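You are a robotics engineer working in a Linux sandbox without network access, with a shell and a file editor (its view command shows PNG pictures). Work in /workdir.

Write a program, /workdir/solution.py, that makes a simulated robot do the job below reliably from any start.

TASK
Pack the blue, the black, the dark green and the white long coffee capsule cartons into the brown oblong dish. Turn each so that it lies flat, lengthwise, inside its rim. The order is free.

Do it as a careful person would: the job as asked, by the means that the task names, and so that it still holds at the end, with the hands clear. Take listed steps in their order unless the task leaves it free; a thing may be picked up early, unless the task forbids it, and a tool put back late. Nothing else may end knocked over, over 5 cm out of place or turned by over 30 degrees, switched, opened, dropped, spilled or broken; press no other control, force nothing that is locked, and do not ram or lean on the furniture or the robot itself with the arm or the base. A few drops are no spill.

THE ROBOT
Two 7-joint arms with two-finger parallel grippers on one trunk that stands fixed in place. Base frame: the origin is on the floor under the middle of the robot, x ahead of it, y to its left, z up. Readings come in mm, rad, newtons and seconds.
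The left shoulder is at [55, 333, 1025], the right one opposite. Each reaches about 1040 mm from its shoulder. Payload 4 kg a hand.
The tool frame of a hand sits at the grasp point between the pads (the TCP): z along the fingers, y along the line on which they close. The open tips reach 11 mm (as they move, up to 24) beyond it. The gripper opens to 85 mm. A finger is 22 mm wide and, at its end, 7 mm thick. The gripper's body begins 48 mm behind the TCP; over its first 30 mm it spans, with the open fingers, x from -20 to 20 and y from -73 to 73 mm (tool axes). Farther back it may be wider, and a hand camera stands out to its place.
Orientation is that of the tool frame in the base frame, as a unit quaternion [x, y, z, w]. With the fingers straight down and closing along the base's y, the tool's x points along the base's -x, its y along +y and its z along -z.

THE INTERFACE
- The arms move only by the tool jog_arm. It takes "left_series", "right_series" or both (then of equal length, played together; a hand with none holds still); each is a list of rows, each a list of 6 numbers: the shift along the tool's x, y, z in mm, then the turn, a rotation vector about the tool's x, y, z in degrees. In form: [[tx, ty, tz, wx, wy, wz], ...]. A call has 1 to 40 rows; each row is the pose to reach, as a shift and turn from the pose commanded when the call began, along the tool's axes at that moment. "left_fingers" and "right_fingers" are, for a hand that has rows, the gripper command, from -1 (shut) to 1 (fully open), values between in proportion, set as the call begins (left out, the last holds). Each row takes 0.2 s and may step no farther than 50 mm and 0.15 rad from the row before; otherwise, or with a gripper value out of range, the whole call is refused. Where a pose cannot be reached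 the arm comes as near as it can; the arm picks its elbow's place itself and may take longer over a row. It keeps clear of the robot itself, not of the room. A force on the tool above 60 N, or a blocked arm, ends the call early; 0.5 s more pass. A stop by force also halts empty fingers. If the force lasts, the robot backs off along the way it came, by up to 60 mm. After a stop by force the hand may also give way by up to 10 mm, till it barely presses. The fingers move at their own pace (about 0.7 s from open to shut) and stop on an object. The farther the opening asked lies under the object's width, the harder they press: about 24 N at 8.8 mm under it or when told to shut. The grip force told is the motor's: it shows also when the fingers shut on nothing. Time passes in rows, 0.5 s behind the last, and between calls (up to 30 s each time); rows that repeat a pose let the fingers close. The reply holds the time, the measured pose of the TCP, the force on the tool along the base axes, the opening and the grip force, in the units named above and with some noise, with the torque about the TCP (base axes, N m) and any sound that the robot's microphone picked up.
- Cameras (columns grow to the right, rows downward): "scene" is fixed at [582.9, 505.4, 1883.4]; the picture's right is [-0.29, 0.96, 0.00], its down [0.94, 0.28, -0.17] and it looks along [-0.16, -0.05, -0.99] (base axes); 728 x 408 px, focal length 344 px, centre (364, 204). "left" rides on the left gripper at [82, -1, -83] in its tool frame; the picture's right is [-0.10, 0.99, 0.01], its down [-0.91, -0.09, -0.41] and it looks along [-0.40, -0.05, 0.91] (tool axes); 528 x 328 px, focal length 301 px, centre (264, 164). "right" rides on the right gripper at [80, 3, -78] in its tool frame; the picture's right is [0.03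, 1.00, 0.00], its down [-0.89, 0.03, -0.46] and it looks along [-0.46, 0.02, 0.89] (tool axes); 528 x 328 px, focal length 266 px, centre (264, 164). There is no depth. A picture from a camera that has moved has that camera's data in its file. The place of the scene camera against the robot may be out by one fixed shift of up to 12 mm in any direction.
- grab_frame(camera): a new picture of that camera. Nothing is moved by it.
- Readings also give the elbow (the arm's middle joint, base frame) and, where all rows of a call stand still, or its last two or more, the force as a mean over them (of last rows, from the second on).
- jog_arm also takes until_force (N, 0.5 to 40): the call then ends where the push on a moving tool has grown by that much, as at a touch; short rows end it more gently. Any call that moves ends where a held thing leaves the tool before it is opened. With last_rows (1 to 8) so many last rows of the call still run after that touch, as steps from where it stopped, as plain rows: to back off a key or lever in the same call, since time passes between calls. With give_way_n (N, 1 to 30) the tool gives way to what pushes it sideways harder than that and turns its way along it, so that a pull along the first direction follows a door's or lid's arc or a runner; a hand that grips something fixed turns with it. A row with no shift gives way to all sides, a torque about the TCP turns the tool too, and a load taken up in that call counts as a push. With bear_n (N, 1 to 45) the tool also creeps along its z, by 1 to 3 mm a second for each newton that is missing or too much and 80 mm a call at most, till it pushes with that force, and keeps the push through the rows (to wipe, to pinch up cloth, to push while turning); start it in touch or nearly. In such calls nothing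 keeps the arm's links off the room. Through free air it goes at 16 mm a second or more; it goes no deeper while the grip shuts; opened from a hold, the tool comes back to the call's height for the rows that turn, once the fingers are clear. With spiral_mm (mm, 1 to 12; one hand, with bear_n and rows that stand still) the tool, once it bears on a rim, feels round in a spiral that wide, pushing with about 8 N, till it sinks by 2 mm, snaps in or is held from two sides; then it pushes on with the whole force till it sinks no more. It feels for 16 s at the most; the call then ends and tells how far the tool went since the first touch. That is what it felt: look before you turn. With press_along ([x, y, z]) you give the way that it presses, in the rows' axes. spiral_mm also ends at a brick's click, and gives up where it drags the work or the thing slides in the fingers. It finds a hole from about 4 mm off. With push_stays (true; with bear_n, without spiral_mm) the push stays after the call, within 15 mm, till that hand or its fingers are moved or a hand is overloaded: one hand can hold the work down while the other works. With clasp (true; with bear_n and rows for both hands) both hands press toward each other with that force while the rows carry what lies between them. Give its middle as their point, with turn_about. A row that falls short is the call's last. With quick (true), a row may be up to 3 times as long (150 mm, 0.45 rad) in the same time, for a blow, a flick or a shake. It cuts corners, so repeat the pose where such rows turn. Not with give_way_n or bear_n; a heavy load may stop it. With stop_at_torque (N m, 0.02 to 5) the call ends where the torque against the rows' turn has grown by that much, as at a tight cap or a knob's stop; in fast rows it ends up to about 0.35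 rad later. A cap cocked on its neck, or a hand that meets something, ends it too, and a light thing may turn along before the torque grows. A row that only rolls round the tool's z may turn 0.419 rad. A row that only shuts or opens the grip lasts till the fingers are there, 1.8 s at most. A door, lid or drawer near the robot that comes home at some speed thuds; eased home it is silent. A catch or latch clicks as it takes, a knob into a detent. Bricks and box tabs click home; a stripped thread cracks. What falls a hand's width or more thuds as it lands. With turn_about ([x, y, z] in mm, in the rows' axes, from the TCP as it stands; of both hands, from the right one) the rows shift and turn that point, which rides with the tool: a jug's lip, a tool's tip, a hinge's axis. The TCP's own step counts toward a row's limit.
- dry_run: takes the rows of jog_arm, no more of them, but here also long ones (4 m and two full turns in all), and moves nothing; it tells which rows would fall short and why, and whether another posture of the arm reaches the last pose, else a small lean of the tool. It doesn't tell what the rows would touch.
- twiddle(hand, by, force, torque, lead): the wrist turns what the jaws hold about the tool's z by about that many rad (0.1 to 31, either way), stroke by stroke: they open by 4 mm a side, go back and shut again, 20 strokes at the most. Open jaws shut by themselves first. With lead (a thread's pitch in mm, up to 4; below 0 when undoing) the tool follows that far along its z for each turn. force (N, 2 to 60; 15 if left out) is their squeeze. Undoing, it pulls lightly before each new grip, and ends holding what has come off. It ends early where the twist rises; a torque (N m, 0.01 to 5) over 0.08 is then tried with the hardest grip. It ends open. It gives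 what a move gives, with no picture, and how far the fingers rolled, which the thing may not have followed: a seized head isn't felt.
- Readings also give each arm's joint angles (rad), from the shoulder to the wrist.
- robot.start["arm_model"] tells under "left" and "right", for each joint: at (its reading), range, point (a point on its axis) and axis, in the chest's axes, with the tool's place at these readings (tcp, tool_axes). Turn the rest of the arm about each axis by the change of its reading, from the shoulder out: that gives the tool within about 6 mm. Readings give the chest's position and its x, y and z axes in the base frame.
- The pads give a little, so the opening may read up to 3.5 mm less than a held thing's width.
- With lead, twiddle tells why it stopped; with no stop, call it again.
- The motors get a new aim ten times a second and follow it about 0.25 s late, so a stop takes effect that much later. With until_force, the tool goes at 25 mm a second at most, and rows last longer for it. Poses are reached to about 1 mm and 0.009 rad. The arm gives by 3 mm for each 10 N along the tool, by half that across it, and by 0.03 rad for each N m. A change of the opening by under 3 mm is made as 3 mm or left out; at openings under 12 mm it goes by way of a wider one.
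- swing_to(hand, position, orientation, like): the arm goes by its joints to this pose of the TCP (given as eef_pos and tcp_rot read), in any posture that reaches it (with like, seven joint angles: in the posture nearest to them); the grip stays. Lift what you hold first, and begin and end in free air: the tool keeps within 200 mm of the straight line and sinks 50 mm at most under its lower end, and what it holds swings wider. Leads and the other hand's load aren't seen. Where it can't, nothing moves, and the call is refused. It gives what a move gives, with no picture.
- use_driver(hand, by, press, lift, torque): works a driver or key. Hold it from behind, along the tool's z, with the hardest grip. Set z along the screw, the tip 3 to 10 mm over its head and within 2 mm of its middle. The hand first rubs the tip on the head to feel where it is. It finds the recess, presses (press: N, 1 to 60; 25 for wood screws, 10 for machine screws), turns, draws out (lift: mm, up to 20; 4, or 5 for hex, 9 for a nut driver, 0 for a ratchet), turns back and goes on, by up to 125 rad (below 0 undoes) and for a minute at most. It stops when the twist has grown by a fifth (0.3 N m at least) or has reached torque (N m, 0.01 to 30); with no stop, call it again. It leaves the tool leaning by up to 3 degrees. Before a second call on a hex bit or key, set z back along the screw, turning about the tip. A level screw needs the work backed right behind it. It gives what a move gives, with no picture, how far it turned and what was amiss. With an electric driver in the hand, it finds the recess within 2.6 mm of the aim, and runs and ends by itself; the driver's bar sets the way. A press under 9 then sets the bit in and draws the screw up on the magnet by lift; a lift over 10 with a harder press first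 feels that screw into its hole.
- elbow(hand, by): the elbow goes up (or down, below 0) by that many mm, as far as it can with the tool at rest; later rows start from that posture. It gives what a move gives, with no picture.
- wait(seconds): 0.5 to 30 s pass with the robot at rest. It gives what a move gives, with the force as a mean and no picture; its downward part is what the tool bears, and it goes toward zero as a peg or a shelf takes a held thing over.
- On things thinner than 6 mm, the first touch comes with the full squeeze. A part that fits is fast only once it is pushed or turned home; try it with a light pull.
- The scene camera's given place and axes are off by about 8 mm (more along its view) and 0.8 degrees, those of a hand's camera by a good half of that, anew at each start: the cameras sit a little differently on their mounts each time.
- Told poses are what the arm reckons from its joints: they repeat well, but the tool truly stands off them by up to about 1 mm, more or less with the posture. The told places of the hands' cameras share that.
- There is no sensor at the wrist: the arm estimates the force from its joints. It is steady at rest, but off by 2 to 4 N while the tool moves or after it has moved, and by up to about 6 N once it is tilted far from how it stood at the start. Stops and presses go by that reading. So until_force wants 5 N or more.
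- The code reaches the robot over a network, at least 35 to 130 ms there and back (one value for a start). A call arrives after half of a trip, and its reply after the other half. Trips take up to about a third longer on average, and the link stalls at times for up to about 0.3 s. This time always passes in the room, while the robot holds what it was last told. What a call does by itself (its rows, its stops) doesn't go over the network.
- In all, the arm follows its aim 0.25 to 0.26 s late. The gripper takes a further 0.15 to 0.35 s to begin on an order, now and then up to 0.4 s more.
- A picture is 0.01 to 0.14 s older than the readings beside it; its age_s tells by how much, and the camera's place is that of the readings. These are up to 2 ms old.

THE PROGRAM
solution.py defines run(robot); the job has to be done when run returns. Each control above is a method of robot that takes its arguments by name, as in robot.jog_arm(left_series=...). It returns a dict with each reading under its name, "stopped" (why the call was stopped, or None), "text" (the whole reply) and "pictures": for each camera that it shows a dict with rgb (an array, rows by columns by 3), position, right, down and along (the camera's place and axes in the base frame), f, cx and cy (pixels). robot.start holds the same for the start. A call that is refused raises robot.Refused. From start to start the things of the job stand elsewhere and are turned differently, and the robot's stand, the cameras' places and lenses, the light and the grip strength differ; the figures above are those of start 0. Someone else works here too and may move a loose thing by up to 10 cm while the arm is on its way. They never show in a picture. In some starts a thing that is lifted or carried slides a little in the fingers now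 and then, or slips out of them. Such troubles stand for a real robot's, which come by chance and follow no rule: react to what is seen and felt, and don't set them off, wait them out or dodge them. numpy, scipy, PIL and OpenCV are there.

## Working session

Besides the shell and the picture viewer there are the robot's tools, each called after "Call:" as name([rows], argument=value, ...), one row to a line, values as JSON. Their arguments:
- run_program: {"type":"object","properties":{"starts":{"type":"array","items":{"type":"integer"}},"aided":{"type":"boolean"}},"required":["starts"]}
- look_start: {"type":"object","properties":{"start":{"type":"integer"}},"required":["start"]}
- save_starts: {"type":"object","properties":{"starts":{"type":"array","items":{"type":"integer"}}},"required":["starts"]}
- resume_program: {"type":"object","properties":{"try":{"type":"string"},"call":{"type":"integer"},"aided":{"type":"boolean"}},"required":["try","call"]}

Start 0 reads:
time: 0.0
left_eef_pos: [167.5, 661.6, 1098.9]
left_tcp_rot: [0.0, 1.0, 0.0, 0.0]
left_force: [0.0, 0.0, 0.0]
left_wrist_torque: [0.0, 0.0, 0.0]
left_width: 85.2
left_grasp_force: 0.1
left_joint angles: [-0.995, 0.082, 0.295, 1.606, -0.024, 1.459, -1.85]
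left_elbow: [74.9, 364.0, 1444.0]
right_eef_pos: [373.3, 47.3, 1034.8]
right_tcp_rot: [0.0, 1.0, 0.001, 0.0]
right_force: [0.0, 0.0, 0.0]
right_wrist_torque: [0.0, 0.0, 0.0]
right_width: 85.2
right_grasp_force: 0.0
right_joint angles: [0.911, 0.443, 0.058, 1.319, -0.024, 1.377, 2.288]
right_elbow: [175.2, -190.1, 1404.9]
chest position: [0.0, -0.1, 1024.8]
chest axes: [[1.0, 0.0004, 0.0], [-0.0004, 1.0, 0.0], [0.0, 0.0, 1.0]]
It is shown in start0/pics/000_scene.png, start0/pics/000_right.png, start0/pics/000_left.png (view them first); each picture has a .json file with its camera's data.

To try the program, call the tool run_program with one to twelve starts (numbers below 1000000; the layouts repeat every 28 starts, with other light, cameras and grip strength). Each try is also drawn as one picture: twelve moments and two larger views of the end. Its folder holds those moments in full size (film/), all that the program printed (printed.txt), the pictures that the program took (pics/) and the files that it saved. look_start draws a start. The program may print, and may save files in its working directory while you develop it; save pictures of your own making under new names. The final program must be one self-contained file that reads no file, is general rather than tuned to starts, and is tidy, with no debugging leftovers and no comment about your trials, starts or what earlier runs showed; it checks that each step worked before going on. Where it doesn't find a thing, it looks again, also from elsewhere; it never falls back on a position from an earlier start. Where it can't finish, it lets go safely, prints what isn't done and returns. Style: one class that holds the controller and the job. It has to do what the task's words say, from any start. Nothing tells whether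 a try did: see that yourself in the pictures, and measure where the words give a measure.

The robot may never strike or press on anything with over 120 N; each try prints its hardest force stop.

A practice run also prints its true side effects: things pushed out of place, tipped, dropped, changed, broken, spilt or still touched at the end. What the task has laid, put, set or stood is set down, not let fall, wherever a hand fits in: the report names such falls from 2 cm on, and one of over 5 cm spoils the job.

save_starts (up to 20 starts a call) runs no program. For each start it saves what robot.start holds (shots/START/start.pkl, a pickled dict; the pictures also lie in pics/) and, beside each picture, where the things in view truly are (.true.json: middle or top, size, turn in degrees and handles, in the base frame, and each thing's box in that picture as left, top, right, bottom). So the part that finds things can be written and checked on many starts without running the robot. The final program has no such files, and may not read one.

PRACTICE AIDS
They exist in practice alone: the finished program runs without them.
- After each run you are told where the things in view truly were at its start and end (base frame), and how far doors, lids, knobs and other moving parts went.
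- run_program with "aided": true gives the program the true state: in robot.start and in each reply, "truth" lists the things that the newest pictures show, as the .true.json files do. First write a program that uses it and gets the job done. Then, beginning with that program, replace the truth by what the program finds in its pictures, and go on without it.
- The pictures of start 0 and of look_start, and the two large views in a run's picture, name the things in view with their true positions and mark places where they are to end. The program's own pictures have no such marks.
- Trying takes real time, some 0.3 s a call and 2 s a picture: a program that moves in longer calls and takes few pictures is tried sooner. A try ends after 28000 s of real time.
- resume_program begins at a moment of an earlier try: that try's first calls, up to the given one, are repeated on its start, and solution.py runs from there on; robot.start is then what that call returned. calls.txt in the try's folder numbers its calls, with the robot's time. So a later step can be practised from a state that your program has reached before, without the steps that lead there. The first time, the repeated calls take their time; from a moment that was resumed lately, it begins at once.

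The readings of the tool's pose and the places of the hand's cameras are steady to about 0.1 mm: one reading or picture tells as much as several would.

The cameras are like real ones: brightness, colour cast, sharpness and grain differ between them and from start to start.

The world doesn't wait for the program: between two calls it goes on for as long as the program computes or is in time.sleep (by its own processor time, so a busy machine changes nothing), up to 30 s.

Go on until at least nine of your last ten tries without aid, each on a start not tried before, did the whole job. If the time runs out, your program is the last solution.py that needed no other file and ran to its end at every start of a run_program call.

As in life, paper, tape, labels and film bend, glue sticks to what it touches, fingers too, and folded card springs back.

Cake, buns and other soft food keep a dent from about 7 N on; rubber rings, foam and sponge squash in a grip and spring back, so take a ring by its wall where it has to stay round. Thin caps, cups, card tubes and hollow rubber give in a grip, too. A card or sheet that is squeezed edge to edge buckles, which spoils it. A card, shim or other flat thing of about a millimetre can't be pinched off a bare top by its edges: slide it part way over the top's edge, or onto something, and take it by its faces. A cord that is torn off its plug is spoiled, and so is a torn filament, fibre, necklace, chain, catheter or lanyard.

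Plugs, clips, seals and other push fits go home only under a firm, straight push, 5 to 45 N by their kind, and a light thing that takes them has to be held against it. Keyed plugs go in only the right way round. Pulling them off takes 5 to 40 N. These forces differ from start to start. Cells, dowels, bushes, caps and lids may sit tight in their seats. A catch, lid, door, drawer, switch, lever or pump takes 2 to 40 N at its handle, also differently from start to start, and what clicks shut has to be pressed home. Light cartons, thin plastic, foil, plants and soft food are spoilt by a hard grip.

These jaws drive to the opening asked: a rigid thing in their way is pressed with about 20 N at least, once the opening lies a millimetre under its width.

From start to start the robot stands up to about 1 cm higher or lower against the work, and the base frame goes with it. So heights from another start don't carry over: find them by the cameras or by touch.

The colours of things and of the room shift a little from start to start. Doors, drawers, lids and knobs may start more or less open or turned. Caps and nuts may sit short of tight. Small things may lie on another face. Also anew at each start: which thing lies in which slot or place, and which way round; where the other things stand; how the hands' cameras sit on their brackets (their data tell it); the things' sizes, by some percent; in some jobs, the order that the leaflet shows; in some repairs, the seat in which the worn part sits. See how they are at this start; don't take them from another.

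```bash
cd /workdir; ls -laR . | head -50; for f in start0/pics/*.json; do echo $f; cat $f; echo; done; nproc; free -g; python3 -c "import cv2, scipy, numpy; print(cv2.__version__, scipy.__version__, numpy.__version__)"; pip list 2>/dev/null
```

```text
.:
total 16
drwxr-xr-x  4 agent agent 4096 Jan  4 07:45 .
drwxr-xr-x 22 root  root  4096 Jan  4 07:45 ..
drwxr-xr-x  2 agent agent 4096 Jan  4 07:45 pics
drwxr-xr-x  3 agent agent 4096 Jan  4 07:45 start0

./pics:
total 8
drwxr-xr-x 2 agent agent 4096 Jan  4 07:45 .
drwxr-xr-x 4 agent agent 4096 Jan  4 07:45 ..

./start0:
total 12
drwxr-xr-x 3 agent agent 4096 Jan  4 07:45 .
drwxr-xr-x 4 agent agent 4096 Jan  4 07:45 ..
drwxr-xr-x 2 agent agent 4096 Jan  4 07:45 pics

./start0/pics:
total 1028
drwxr-xr-x 2 agent agent   4096 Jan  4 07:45 .
drwxr-xr-x 3 agent agent   4096 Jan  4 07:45 ..
-rw-r--r-- 1 agent agent    196 Jan  1  1970 000_left.json
-rw-r--r-- 1 agent agent 238471 Jan  1  1970 000_left.png
-rw-r--r-- 1 agent agent    193 Jan  1  1970 000_right.json
-rw-r--r-- 1 agent agent 302159 Jan  1  1970 000_right.png
-rw-r--r-- 1 agent agent    196 Jan  1  1970 000_scene.json
-rw-r--r-- 1 agent agent 484801 Jan  1  1970 000_scene.png
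start0/pics/000_left.json
{"position": [85.0, 660.6, 1181.3], "right": [0.1019, 0.9948, -0.0097], "down": [0.9086, -0.0891, 0.4079], "along": [0.4049, -0.0504, -0.913], "f": 300.8, "cx": 264.0, "cy": 164.0, "age_s": 0.018}
start0/pics/000_right.json
{"position": [292.9, 50.1, 1113.5], "right": [-0.031, 0.9995, 0.0066], "down": [0.8863, 0.0244, 0.4624], "along": [0.462, 0.0203, -0.8867], "f": 266.5, "cx": 264.0, "cy": 164.0, "age_s": 0.024}
start0/pics/000_scene.json
{"position": [582.9, 505.4, 1883.4], "right": [-0.2851, 0.9585, 0.0], "down": [0.9443, 0.2809, -0.1712], "along": [-0.1641, -0.0488, -0.9852], "f": 344.5, "cx": 364.0, "cy": 204.0, "age_s": 0.099}
2
               total        used        free      shared  buff/cache   available
Mem:               3           0           3           0           0           3
Swap:              0           0           0
4.12.0 1.16.1 2.3.5
```

View /workdir/start0/pics/000_scene.png

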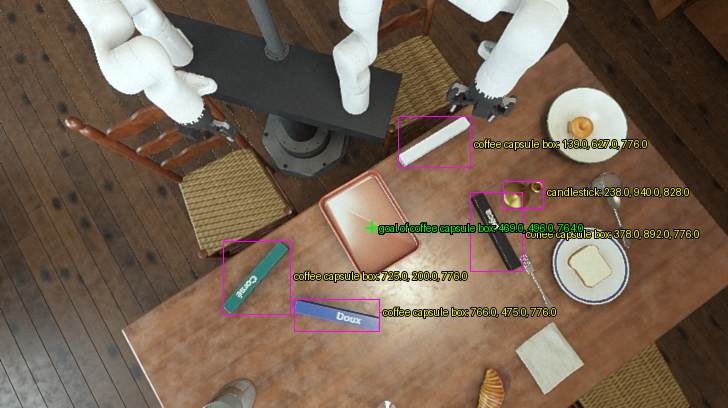

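View /workdir/start0/pics/000_right.png

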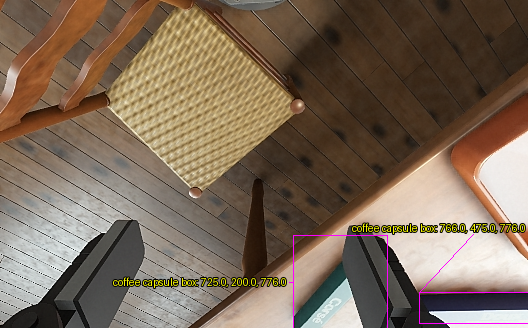

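View /workdir/start0/pics/000_left.png

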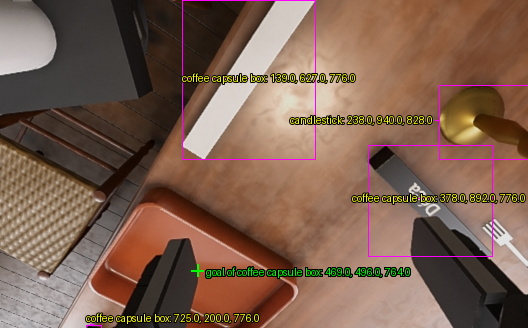

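Call:
save_starts(starts=[0,1,2,3,4,5,6,7,8,9,10,11,12,13,14,15,16,17,18,19])

```text
shots/0: start.pkl, pics/000_scene.true.json, pics/000_right.true.json, pics/000_left.true.json
shots/1: start.pkl, pics/000_scene.true.json, pics/000_right.true.json, pics/000_left.true.json
shots/2: start.pkl, pics/000_scene.true.json, pics/000_right.true.json, pics/000_left.true.json
shots/3: start.pkl, pics/000_scene.true.json, pics/000_right.true.json, pics/000_left.true.json
shots/4: start.pkl, pics/000_scene.true.json, pics/000_right.true.json, pics/000_left.true.json
shots/5: start.pkl, pics/000_scene.true.json, pics/000_right.true.json, pics/000_left.true.json
shots/6: start.pkl, pics/000_scene.true.json, pics/000_right.true.json, pics/000_left.true.json
shots/7: start.pkl, pics/000_scene.true.json, pics/000_right.true.json, pics/000_left.true.json
shots/8: start.pkl, pics/000_scene.true.json, pics/000_right.true.json, pics/000_left.true.json
shots/9: start.pkl, pics/000_scene.true.json, pics/000_right.true.json, pics/000_left.true.json
shots/10: start.pkl, pics/000_scene.true.json, pics/000_right.true.json, pics/000_left.true.json
shots/11: start.pkl, pics/000_scene.true.json, pics/000_right.true.json, pics/000_left.true.json
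shots/12: start.pkl, pics/000_scene.true.json, pics/000_right.true.json, pics/000_left.true.json
shots/13: start.pkl, pics/000_scene.true.json, pics/000_right.true.json, pics/000_left.true.json
shots/14: start.pkl, pics/000_scene.true.json, pics/000_right.true.json, pics/000_left.true.json
shots/15: start.pkl, pics/000_scene.true.json, pics/000_right.true.json, pics/000_left.true.json
shots/16: start.pkl, pics/000_scene.true.json, pics/000_right.true.json, pics/000_left.true.json
shots/17: start.pkl, pics/000_scene.true.json, pics/000_right.true.json, pics/000_left.true.json
shots/18: start.pkl, pics/000_scene.true.json, pics/000_right.true.json, pics/000_left.true.json
shots/19: start.pkl, pics/000_scene.true.json, pics/000_right.true.json, pics/000_left.true.json
```

```bash
cd /workdir; ls -R shots/0; for f in shots/0/pics/*true.json; do echo $f; cat $f; echo; done
```

```text
shots/0:
pics
start.pkl

shots/0/pics:
000_left.json
000_left.png
000_left.true.json
000_right.json
000_right.png
000_right.true.json
000_scene.json
000_scene.png
000_scene.true.json
shots/0/pics/000_left.true.json
{"time_s": 0.0, "things": [{"name": "coffee capsule box", "centre": [378.0, 892.0, 776.0], "size": [36.0, 260.0, 36.0], "yaw": 131.0, "tilt": 0, "foot_top_z": [758.0, 794.0], "box": [368, 145, 492, 256]}, {"name": "gratin dish", "top": [469.0, 496.0, 764.0], "size": [208.0, 288.0], "yaw": 137.0}, {"name": "coffee capsule box", "centre": [725.0, 200.0, 776.0], "size": [36.0, 260.0, 36.0], "yaw": -115.0, "tilt": 0, "foot_top_z": [758.0, 794.0], "box": [86, 325, 101, 328]}, {"name": "coffee capsule box", "centre": [766.0, 475.0, 776.0], "size": [36.0, 260.0, 36.0], "yaw": 4.0, "tilt": 0, "foot_top_z": [758.0, 794.0]}, {"name": "coffee capsule box", "centre": [139.0, 627.0, 776.0], "size":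 [36.0, 260.0, 36.0], "yaw": -132.0, "tilt": 0, "foot_top_z": [758.0, 794.0], "box": [182, 0, 315, 159]}, {"name": "candlestick", "centre": [238.0, 940.0, 828.0], "size": [90.0, 90.0, 140.0], "yaw": 89.0, "tilt": 0, "foot_top_z": [758.0, 898.0], "box": [439, 85, 528, 159]}]}
shots/0/pics/000_right.true.json
{"time_s": 0.0, "things": [{"name": "coffee capsule box", "centre": [378.0, 892.0, 776.0], "size": [36.0, 260.0, 36.0], "yaw": 131.0, "tilt": 0, "foot_top_z": [758.0, 794.0]}, {"name": "gratin dish", "top": [469.0, 496.0, 764.0], "size": [208.0, 288.0], "yaw": 137.0}, {"name": "coffee capsule box", "centre": [725.0, 200.0, 776.0], "size": [36.0, 260.0, 36.0], "yaw": -115.0, "tilt": 0, "foot_top_z": [758.0, 794.0], "box": [293, 235, 387, 328]}, {"name": "coffee capsule box", "centre": [766.0, 475.0, 776.0], "size": [36.0, 260.0, 36.0], "yaw": 4.0, "tilt": 0, "foot_top_z": [758.0, 794.0], "box": [419, 292, 528, 323]}, {"name": "coffee capsule box", "centre": [139.0, 627.0, 776.0], "size": [36.0, 260.0, 36.0], "yaw": -132.0, "tilt": 0, "foot_top_z": [758.0, 794.0]}, {"name": "candlestick", "centre": [238.0, 940.0, 828.0], "size": [90.0, 90.0, 140.0], "yaw": 89.0, "tilt": 0, "foot_top_z": [758.0, 898.0]}]}
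shots/0/pics/000_scene.true.json
{"time_s": 0.0, "things": [{"name": "coffee capsule box", "centre": [378.0, 892.0, 776.0], "size": [36.0, 260.0, 36.0], "yaw": 131.0, "tilt": 0, "foot_top_z": [758.0, 794.0], "box": [470, 192, 522, 271]}, {"name": "gratin dish", "top": [469.0, 496.0, 764.0], "size": [208.0, 288.0], "yaw": 137.0}, {"name": "coffee capsule box", "centre": [725.0, 200.0, 776.0], "size": [36.0, 260.0, 36.0], "yaw": -115.0, "tilt": 0, "foot_top_z": [758.0, 794.0], "box": [223, 241, 290, 314]}, {"name": "coffee capsule box", "centre": [766.0, 475.0, 776.0], "size": [36.0, 260.0, 36.0], "yaw": 4.0, "tilt": 0, "foot_top_z": [758.0, 794.0], "box": [294, 299, 379, 331]}, {"name": "coffee capsule box", "centre": [139.0, 627.0, 776.0], "size": [36.0, 260.0, 36.0], "yaw": -132.0, "tilt": 0, "foot_top_z": [758.0, 794.0], "box": [398, 116, 470, 167]}, {"name": "candlestick", "centre": [238.0, 940.0, 828.0], "size": [90.0, 90.0, 140.0], "yaw": 89.0, "tilt": 0, "foot_top_z": [758.0, 898.0], "box": [503, 181, 543, 209]}]}
```

```bash
cd /workdir; cat > mont.py <<'E'
import cv2, numpy as np, sys
def mont(files, cols, out, scale=1.0, labels=None):
    ims=[cv2.imread(f) if isinstance(f,str) else f for f in files]
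    ims=[cv2.resize(i,None,fx=scale,fy=scale,interpolation=cv2.INTER_CUBIC if scale>1 else cv2.INTER_AREA) for i in ims]
    h=max(i.shape[0] for i in ims); w=max(i.shape[1] for i in ims)
    rows=(len(ims)+cols-1)//cols
    M=np.zeros((rows*h,cols*w,3),np.uint8)
    for k,i in enumerate(ims):
        i=i.copy()
        if labels: cv2.putText(i,str(labels[k]),(5,18),0,0.6,(0,255,255),2)
        M[k//cols*h:k//cols*h+i.shape[0],k%cols*w:k%cols*w+i.shape[1]]=i
    cv2.imwrite(out,M)
E
mkdir -p v; python3 -c "
from mont import *
for j in range(4):
    r=[k for k in range(j*6,j*6+6) if k<20]
    mont([f'shots/{k}/pics/000_scene.png' for k in r],2,f'v/m{j}.png',labels=r)
import pickle,json
for k in range(20):
    s=pickle.load(open(f'shots/{k}/start.pkl','rb'))
    if k==0:
        for a,b in s.items():
            if a!='pictures': print(a,b)
    t=json.load(open(f'shots/{k}/pics/000_scene.true.json'))
    p=s['pictures']['scene']
    print(k,s['left_eef_pos'],s['right_eef_pos'],p['position'],p['along'],p['f'])
    for x in t['things']: print('    ',x['name'],x.get('centre',x.get('top')),x['size'],x['yaw'],x.get('tilt'),x.get('foot_top_z'))
"
```

```text
stopped None
text time: 0.0
left_eef_pos: [167.5, 661.6, 1098.9]
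left_tcp_rot: [0.0, 1.0, 0.0, 0.0]
left_force: [0.0, 0.0, 0.0]
left_wrist_torque: [0.0, 0.0, 0.0]
left_width: 85.2
left_grasp_force: 0.1
left_joint angles: [-0.995, 0.082, 0.295, 1.606, -0.024, 1.459, -1.85]
left_elbow: [74.9, 364.0, 1444.0]
right_eef_pos: [373.3, 47.3, 1034.8]
right_tcp_rot: [0.0, 1.0, 0.001, 0.0]
right_force: [0.0, 0.0, 0.0]
right_wrist_torque: [0.0, 0.0, 0.0]
right_width: 85.2
right_grasp_force: 0.0
right_joint angles: [0.911, 0.443, 0.058, 1.319, -0.024, 1.377, 2.288]
right_elbow: [175.2, -190.1, 1404.9]
chest position: [0.0, -0.1, 1024.8]
chest axes: [[1.0, 0.0004, 0.0], [-0.0004, 1.0, 0.0], [0.0, 0.0, 1.0]]
time 0.0
left_eef_pos [167.5, 661.6, 1098.9]
left_tcp_rot [0.0, 1.0, 0.0, 0.0]
left_force [0.0, 0.0, 0.0]
left_wrist_torque [0.0, 0.0, 0.0]
left_width 85.2
left_grasp_force 0.1
left_joint angles [-0.995, 0.082, 0.295, 1.606, -0.024, 1.459, -1.85]
left_elbow [74.9, 364.0, 1444.0]
right_eef_pos [373.3, 47.3, 1034.8]
right_tcp_rot [0.0, 1.0, 0.001, 0.0]
right_force [0.0, 0.0, 0.0]
right_wrist_torque [0.0, 0.0, 0.0]
right_width 85.2
right_grasp_force 0.0
right_joint angles [0.911, 0.443, 0.058, 1.319, -0.024, 1.377, 2.288]
right_elbow [175.2, -190.1, 1404.9]
chest position [0.0, -0.1, 1024.8]
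chest axes [[1.0, 0.0004, 0.0], [-0.0004, 1.0, 0.0], [0.0, 0.0, 1.0]]
arm_model {'left': {'at': [-0.99501, 0.08186, 0.29461, 1.60553, -0.02478, 1.4584, -1.84935], 'range': [[-3.05433, 3.05433], [-2.19911, 2.19911], [-3.05433, 3.05433], [0.03491, 2.53073], [-3.05433, 3.05433], [-2.04204, 2.04204], [-3.05433, 3.05433]], 'point': [[60.0, 330.0, -128.4], [55.5, 332.9, 0.0], [59.5, 350.8, 209.7], [75.0, 363.5, 419.2], [138.3, 560.8, 395.5], [167.5, 661.9, 383.6], [167.7, 661.7, 216.1]], 'axis': [[0.0, 0.0, -1.0], [-0.8387, 0.5445, 0.0], [0.0445, 0.0686, 0.9967], [-0.9602, 0.2784, 0.0237], [0.2741, 0.9551, -0.1129], [-0.9612, 0.2758, -0.0009], [0.0006, -0.0009, -1.0]], 'slides': [False, False, False, False, False, False, False], 'tcp': [167.8, 661.6, 74.1], 'tool_axes': [[-1.0, 0.0008, -0.0006], [0.0008, 1.0, -0.0009], [0.0006, -0.0009, -1.0]]}, 'right': {'at': [0.91054, 0.44419, 0.05725, 1.32017, -0.02513, 1.37672, 2.28795], 'range': [[-3.05433, 3.05433], [-2.19911, 2.19911], [-3.05433, 3.05433], [0.03491, 2.53073], [-3.05433, 3.05433], [-2.04204, 2.04204], [-3.05433, 3.05433]], 'point': [[60.0, -330.0, -128.4], [64.2, -333.3, 0.0], [124.7, -265.8, 190.0], [175.4, -190.2, 379.8], [304.9, -31.8, 339.7], [373.1, 46.7, 319.4], [373.1, 46.9, 151.9]], 'axis': [[0.0, 0.0, 1.0], [-0.7898, 0.6133, 0.0], [-0.2636, -0.3394, -0.903], [-0.7568, 0.6531, -0.0246], [-0.6448, -0.7399, 0.1916], [-0.7539, 0.657, 0.0], [-0.0009, -0.001, 1.0]], 'slides': [False, False, False, False, False, False, False], 'tcp': [373.2, 47.1, 9.9], 'tool_axes': [[-1.0, -0.0003, -0.0009], [-0.0003, 1.0, 0.001], [0.0009, 0.001, -1.0]]}}
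0 [167.5, 661.6, 1098.9] [373.3, 47.3, 1034.8] [ 582.9  505.4 1883.4] [-0.1641 -0.0488 -0.9852] 344.5
     coffee capsule box [378.0, 892.0, 776.0] [36.0, 260.0, 36.0] 131.0 0 [758.0, 794.0]
     gratin dish [469.0, 496.0, 764.0] [208.0, 288.0] 137.0 None None
     coffee capsule box [725.0, 200.0, 776.0] [36.0, 260.0, 36.0] -115.0 0 [758.0, 794.0]
     coffee capsule box [766.0, 475.0, 776.0] [36.0, 260.0, 36.0] 4.0 0 [758.0, 794.0]
     coffee capsule box [139.0, 627.0, 776.0] [36.0, 260.0, 36.0] -132.0 0 [758.0, 794.0]
     candlestick [238.0, 940.0, 828.0] [90.0, 90.0, 140.0] 89.0 0 [758.0, 898.0]
1 [542.3, -30.3, 1089.4] [67.1, -680.3, 1045.5] [ 614.5 -286.4 2194. ] [-0.2318 -0.0923 -0.9684] 558.2
     coffee capsule box [209.0, -781.0, 782.0] [36.0, 260.0, 36.0] -28.0 0 [764.0, 800.0]
     gratin dish [511.0, -573.0, 770.0] [208.0, 288.0] -16.0 None None
     coffee capsule box [659.0, -325.0, 782.0] [36.0, 260.0, 36.0] -132.0 0 [764.0, 800.0]
     coffee capsule box [117.0, -717.0, 782.0] [36.0, 260.0, 36.0] 134.0 0 [764.0, 800.0]
     coffee capsule box [513.0, -205.0, 782.0] [36.0, 260.0, 36.0] 133.0 0 [764.0, 800.0]
2 [543.0, -24.1, 1067.1] [207.6, -781.3, 993.9] [ 564.8 -400.1 1870.4] [-0.1281 -0.0058 -0.9917] 353.0
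     coffee capsule box [229.0, -772.0, 776.0] [36.0, 260.0, 36.0] -137.0 0 [758.0, 794.0]
     gratin dish [600.0, -500.0, 764.0] [208.0, 288.0] 45.0 None None
     coffee capsule box [379.0, -665.0, 776.0] [36.0, 260.0, 36.0] 111.0 0 [758.0, 794.0]
     coffee capsule box [811.0, -206.0, 776.0] [36.0, 260.0, 36.0] 20.0 0 [758.0, 794.0]
     coffee capsule box [629.0, -280.0, 776.0] [36.0, 260.0, 36.0] -142.0 0 [758.0, 794.0]
     water carafe [150.0, -1103.0, 853.0] [156.0, 105.0, 190.0] 41.0 0 [758.0, 948.0]
     wine glass [492.0, -1069.0, 826.0] [74.0, 74.0, 135.0] 16.0 0 [758.0, 893.0]
3 [519.7, 449.8, 1055.1] [337.2, -471.4, 1094.5] [ 564.9 -445.9 2130.3] [-0.0388  0.0353 -0.9986] 467.8
     coffee capsule box [900.0, -224.0, 777.0] [36.0, 260.0, 36.0] 84.0 0 [759.0, 795.0]
     gratin dish [763.0, -524.0, 765.0] [208.0, 288.0] 44.0 None None
     coffee capsule box [231.0, -682.0, 777.0] [36.0, 260.0, 36.0] -54.0 0 [759.0, 795.0]
     coffee capsule box [422.0, -711.0, 777.0] [36.0, 260.0, 36.0] 16.0 0 [759.0, 795.0]
     coffee capsule box [681.0, -14.0, 777.0] [36.0, 260.0, 36.0] -72.0 0 [759.0, 795.0]
4 [374.4, -34.0, 1050.4] [429.6, -557.2, 1089.1] [ 248.6 -279.1 1904.1] [ 0.2265 -0.1864 -0.956 ] 537.1
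     coffee capsule box [813.0, -464.0, 777.0] [36.0, 260.0, 36.0] -34.0 0 [759.0, 795.0]
     gratin dish [476.0, -495.0, 765.0] [208.0, 288.0] 55.0 None None
     coffee capsule box [687.0, -137.0, 777.0] [36.0, 260.0, 36.0] 151.0 0 [759.0, 795.0]
     coffee capsule box [159.0, -770.0, 777.0] [36.0, 260.0, 36.0] 156.0 0 [759.0, 795.0]
     coffee capsule box [386.0, -927.0, 777.0] [36.0, 260.0, 36.0] -147.0 0 [759.0, 795.0]
     gratin dish [476.0, -495.0, 786.0] [220.0, 300.0, 55.0] 55.0 0 [759.0, 814.0]
5 [395.4, 235.5, 1103.0] [441.2, -611.9, 1049.5] [ 915.4 -378.1 1970.4] [-0.2388  0.2376 -0.9415] 380.3
     coffee capsule box [988.0, -210.0, 786.0] [36.0, 260.0, 36.0] 44.0 0 [768.0, 804.0]
     gratin dish [850.0, 135.0, 774.0] [208.0, 288.0] -84.0 None None
     coffee capsule box [894.0, 415.0, 786.0] [36.0, 260.0, 36.0] 1.0 0 [768.0, 804.0]
     coffee capsule box [792.0, -273.0, 786.0] [36.0, 260.0, 36.0] 26.0 0 [768.0, 804.0]
     coffee capsule box [791.0, 431.0, 786.0] [36.0, 260.0, 36.0] 161.0 0 [768.0, 804.0]
6 [375.2, -26.0, 1051.2] [68.8, -804.6, 1038.7] [ 386.8 -372.9 1919.3] [ 0.0497 -0.2094 -0.9766] 405.2
     coffee capsule box [186.0, -957.0, 774.0] [36.0, 260.0, 36.0] -107.0 0 [756.0, 792.0]
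     gratin dish [533.0, -721.0, 762.0] [208.0, 288.0] -140.0 None None
     coffee capsule box [738.0, -574.0, 774.0] [36.0, 260.0, 36.0] -127.0 0 [756.0, 792.0]
     coffee capsule box [635.0, -392.0, 774.0] [36.0, 260.0, 36.0] -79.0 0 [756.0, 792.0]
     coffee capsule box [175.0, -556.0, 774.0] [36.0, 260.0, 36.0] -57.0 0 [756.0, 792.0]
     water carafe [109.0, -1207.0, 851.0] [156.0, 105.0, 190.0] 23.0 0 [756.0, 946.0]
7 [207.7, 781.5, 1011.5] [374.1, 42.3, 1080.6] [ 704.8  251.  1885.7] [-0.2531  0.0441 -0.9664] 327.9
     coffee capsule box [227.0, 721.0, 785.0] [36.0, 260.0, 36.0] -99.0 0 [767.0, 803.0]
     gratin dish [492.0, 432.0, 773.0] [208.0, 288.0] 133.0 None None
     coffee capsule box [725.0, 326.0, 785.0] [36.0, 260.0, 36.0] 95.0 0 [767.0, 803.0]
     coffee capsule box [800.0, 105.0, 785.0] [36.0, 260.0, 36.0] -58.0 0 [767.0, 803.0]
     coffee capsule box [177.0, 590.0, 785.0] [36.0, 260.0, 36.0] -137.0 0 [767.0, 803.0]
     candlestick [324.0, 848.0, 837.0] [90.0, 90.0, 140.0] 149.0 0 [767.0, 907.0]
     clementine [139.0, 1005.0, 805.0] [75.0, 75.0, 56.0] 114.0 6 [773.0, 837.0]
     fruit bowl [142.0, 1007.0, 803.0] [260.0, 260.0, 72.0] 114.0 0 [767.0, 838.0]
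     wine glass [333.0, 1055.0, 834.0] [74.0, 74.0, 135.0] -179.0 0 [767.0, 902.0]
8 [299.0, 453.8, 1067.0] [519.9, -449.6, 1011.9] [ 681.5  446.9 2020.1] [-0.2003 -0.049  -0.9785] 379.0
     coffee capsule box [848.0, 239.0, 783.0] [36.0, 260.0, 36.0] -169.0 0 [765.0, 801.0]
     gratin dish [465.0, 481.0, 771.0] [208.0, 288.0] 140.0 None None
     coffee capsule box [136.0, 668.0, 783.0] [36.0, 260.0, 36.0] -131.0 0 [765.0, 801.0]
     coffee capsule box [647.0, 195.0, 783.0] [36.0, 260.0, 36.0] -112.0 0 [765.0, 801.0]
     coffee capsule box [339.0, 734.0, 783.0] [36.0, 260.0, 36.0] -121.0 0 [765.0, 801.0]
     gratin dish [465.0, 481.0, 793.0] [220.0, 300.0, 55.0] 140.0 0 [765.0, 820.0]
9 [376.3, -2.7, 1012.4] [205.9, -780.9, 1011.8] [ 532.8 -220.5 1888. ] [-0.0542 -0.1886 -0.9806] 327.3
     coffee capsule box [536.0, -885.0, 769.0] [36.0, 260.0, 36.0] 128.0 0 [751.0, 787.0]
     gratin dish [526.0, -512.0, 757.0] [208.0, 288.0] 48.0 None None
     coffee capsule box [185.0, -788.0, 769.0] [36.0, 260.0, 36.0] 135.0 0 [751.0, 787.0]
     coffee capsule box [816.0, -417.0, 769.0] [36.0, 260.0, 36.0] 131.0 0 [751.0, 787.0]
     coffee capsule box [715.0, -152.0, 769.0] [36.0, 260.0, 36.0] -64.0 0 [751.0, 787.0]
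     water carafe [185.0, -1180.0, 846.0] [156.0, 105.0, 190.0] -11.0 0 [751.0, 941.0]
10 [453.3, 591.6, 1078.5] [371.1, 57.8, 974.9] [ 512.   295.2 1992.6] [-0.0338  0.0547 -0.9979] 335.1
     coffee capsule box [819.0, 314.0, 782.0] [36.0, 260.0, 36.0] -144.0 0 [764.0, 800.0]
     gratin dish [549.0, 470.0, 770.0] [208.0, 288.0] 136.0 None None
     coffee capsule box [866.0, 98.0, 782.0] [36.0, 260.0, 36.0] -151.0 0 [764.0, 800.0]
     coffee capsule box [372.0, 571.0, 782.0] [36.0, 260.0, 36.0] -43.0 0 [764.0, 800.0]
     coffee capsule box [144.0, 682.0, 782.0] [36.0, 260.0, 36.0] 18.0 0 [764.0, 800.0]
     gratin dish [549.0, 470.0, 791.0] [220.0, 300.0, 55.0] 136.0 0 [764.0, 819.0]
11 [443.2, 483.9, 1082.1] [370.6, 68.0, 1077.0] [ 512.6  668.6 1899.6] [-0.0113 -0.016  -0.9998] 524.4
     coffee capsule box [829.0, 654.0, 771.0] [36.0, 260.0, 36.0] 124.0 0 [753.0, 789.0]
     gratin dish [501.0, 701.0, 759.0] [208.0, 288.0] -137.0 None None
     coffee capsule box [233.0, 856.0, 771.0] [36.0, 260.0, 36.0] 60.0 0 [753.0, 789.0]
     coffee capsule box [743.0, 418.0, 771.0] [36.0, 260.0, 36.0] -135.0 0 [753.0, 789.0]
     coffee capsule box [465.0, 1007.0, 771.0] [36.0, 260.0, 36.0] 60.0 0 [753.0, 789.0]
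     gratin dish [501.0, 701.0, 781.0] [220.0, 300.0, 55.0] -137.0 0 [753.0, 808.0]
12 [208.1, 781.6, 994.7] [376.1, 8.8, 1052.9] [ 502.3  596.3 1884.6] [-0.0035 -0.1226 -0.9925] 301.3
     coffee capsule box [189.0, 635.0, 774.0] [36.0, 260.0, 36.0] -148.0 0 [756.0, 792.0]
     gratin dish [504.0, 549.0, 762.0] [208.0, 288.0] 133.0 None None
     coffee capsule box [666.0, 252.0, 774.0] [36.0, 260.0, 36.0] -111.0 0 [756.0, 792.0]
     coffee capsule box [482.0, 921.0, 774.0] [36.0, 260.0, 36.0] -77.0 0 [756.0, 792.0]
     coffee capsule box [834.0, 150.0, 774.0] [36.0, 260.0, 36.0] -58.0 0 [756.0, 792.0]
     candlestick [303.0, 976.0, 826.0] [90.0, 90.0, 140.0] 98.0 0 [756.0, 896.0]
     clementine [77.0, 1114.0, 795.0] [75.0, 75.0, 56.0] 150.0 6 [762.0, 827.0]
     fruit bowl [78.0, 1117.0, 792.0] [260.0, 260.0, 72.0] 150.0 0 [756.0, 828.0]
     wine glass [280.0, 1147.0, 823.0] [74.0, 74.0, 135.0] 95.0 0 [756.0, 891.0]
     gratin dish [504.0, 549.0, 783.0] [220.0, 300.0, 55.0] 133.0 0 [756.0, 811.0]
13 [376.4, -10.7, 1004.5] [419.0, -502.0, 1107.2] [ 786.7 -592.9 2157.6] [-0.3453  0.1229 -0.9304] 529.6
     coffee capsule box [567.0, -220.0, 784.0] [36.0, 260.0, 36.0] 104.0 0 [766.0, 802.0]
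     gratin dish [454.0, -466.0, 772.0] [208.0, 288.0] 47.0 None None
     coffee capsule box [379.0, -738.0, 784.0] [36.0, 260.0, 36.0] 40.0 0 [766.0, 802.0]
     coffee capsule box [31.0, -709.0, 784.0] [36.0, 260.0, 36.0] -52.0 0 [766.0, 802.0]
     coffee capsule box [719.0, -341.0, 784.0] [36.0, 260.0, 36.0] 90.0 0 [766.0, 802.0]
     gratin dish [454.0, -466.0, 793.0] [220.0, 300.0, 55.0] 47.0 0 [766.0, 821.0]
14 [477.3, 585.8, 1025.2] [374.3, 36.7, 1038.5] [ 628.7  325.2 1893.7] [-0.0507 -0.1424 -0.9885] 457.5
     coffee capsule box [266.0, 486.0, 782.0] [36.0, 260.0, 36.0] -145.0 0 [764.0, 800.0]
     gratin dish [662.0, 453.0, 770.0] [208.0, 288.0] -72.0 None None
     coffee capsule box [347.0, 623.0, 782.0] [36.0, 260.0, 36.0] 74.0 0 [764.0, 800.0]
     coffee capsule box [652.0, 31.0, 782.0] [36.0, 260.0, 36.0] -144.0 0 [764.0, 800.0]
     coffee capsule box [859.0, 156.0, 782.0] [36.0, 260.0, 36.0] -164.0 0 [764.0, 800.0]
     gratin dish [662.0, 453.0, 792.0] [220.0, 300.0, 55.0] -72.0 0 [764.0, 819.0]
     table fork [618.0, 924.0, 767.0] [24.0, 195.0, 5.0] 98.0 0 [764.0, 769.0]
15 [206.8, 781.7, 1032.5] [374.3, 37.6, 1017.6] [ 727.3  314.8 1952.3] [-0.2028  0.1411 -0.969 ] 365.1
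     coffee capsule box [335.0, 902.0, 785.0] [36.0, 260.0, 36.0] -154.0 0 [767.0, 803.0]
     gratin dish [696.0, 641.0, 773.0] [208.0, 288.0] -48.0 None None
     coffee capsule box [857.0, 367.0, 785.0] [36.0, 260.0, 36.0] -140.0 0 [767.0, 803.0]
     coffee capsule box [602.0, 911.0, 785.0] [36.0, 260.0, 36.0] 68.0 0 [767.0, 803.0]
     coffee capsule box [1021.0, 501.0, 785.0] [36.0, 260.0, 36.0] 136.0 0 [767.0, 803.0]
16 [437.4, 468.7, 1046.8] [370.9, 61.6, 1067.7] [ 651.5  401.8 1910.3] [-0.2502 -0.0363 -0.9675] 370.8
     coffee capsule box [715.0, 335.0, 780.0] [36.0, 260.0, 36.0] 121.0 0 [762.0, 798.0]
     gratin dish [458.0, 437.0, 768.0] [208.0, 288.0] 42.0 None None
     coffee capsule box [116.0, 627.0, 780.0] [36.0, 260.0, 36.0] 170.0 0 [762.0, 798.0]
     coffee capsule box [752.0, 138.0, 780.0] [36.0, 260.0, 36.0] -132.0 0 [762.0, 798.0]
     coffee capsule box [262.0, 775.0, 780.0] [36.0, 260.0, 36.0] 48.0 0 [762.0, 798.0]
     gratin dish [458.0, 437.0, 789.0] [220.0, 300.0, 55.0] 42.0 0 [762.0, 817.0]
17 [434.8, 451.4, 1090.5] [371.3, 61.7, 1075.8] [ 903.1  455.5 1915.2] [-0.2611  0.0473 -0.9641] 392.5
     coffee capsule box [931.0, 457.0, 783.0] [36.0, 260.0, 36.0] -144.0 0 [765.0, 801.0]
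     gratin dish [661.0, 796.0, 771.0] [208.0, 288.0] -145.0 None None
     coffee capsule box [479.0, 1071.0, 783.0] [36.0, 260.0, 36.0] -45.0 0 [765.0, 801.0]
     coffee capsule box [797.0, 337.0, 783.0] [36.0, 260.0, 36.0] -116.0 0 [765.0, 801.0]
     coffee capsule box [408.0, 716.0, 783.0] [36.0, 260.0, 36.0] -123.0 0 [765.0, 801.0]
18 [358.0, 480.4, 1104.5] [372.6, 51.1, 1033.9] [ 757.7  465.7 1872.1] [-0.2494 -0.1263 -0.9601] 560.5
     coffee capsule box [748.0, 250.0, 784.0] [36.0, 260.0, 36.0] -120.0 0 [766.0, 802.0]
     gratin dish [515.0, 451.0, 772.0] [208.0, 288.0] 136.0 None None
     coffee capsule box [372.0, 681.0, 784.0] [36.0, 260.0, 36.0] 32.0 0 [766.0, 802.0]
     coffee capsule box [701.0, 46.0, 784.0] [36.0, 260.0, 36.0] 36.0 0 [766.0, 802.0]
     coffee capsule box [102.0, 611.0, 784.0] [36.0, 260.0, 36.0] -83.0 0 [766.0, 802.0]
     gratin dish [515.0, 451.0, 793.0] [220.0, 300.0, 55.0] 136.0 0 [766.0, 821.0]
19 [376.0, -21.3, 1033.4] [364.8, -512.2, 1007.3] [ 663.6 -682.2 1898.3] [-0.3081  0.1405 -0.9409] 420.8
     coffee capsule box [709.0, -343.0, 768.0] [36.0, 260.0, 36.0] 120.0 0 [750.0, 786.0]
     gratin dish [626.0, -676.0, 756.0] [208.0, 288.0] 162.0 None None
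     coffee capsule box [77.0, -659.0, 768.0] [36.0, 260.0, 36.0] -44.0 0 [750.0, 786.0]
     coffee capsule box [236.0, -928.0, 768.0] [36.0, 260.0, 36.0] 87.0 0 [750.0, 786.0]
     coffee capsule box [552.0, -341.0, 768.0] [36.0, 260.0, 36.0] 128.0 0 [750.0, 786.0]
     gratin dish [626.0, -676.0, 777.0] [220.0, 300.0, 55.0] 162.0 0 [750.0, 805.0]
```

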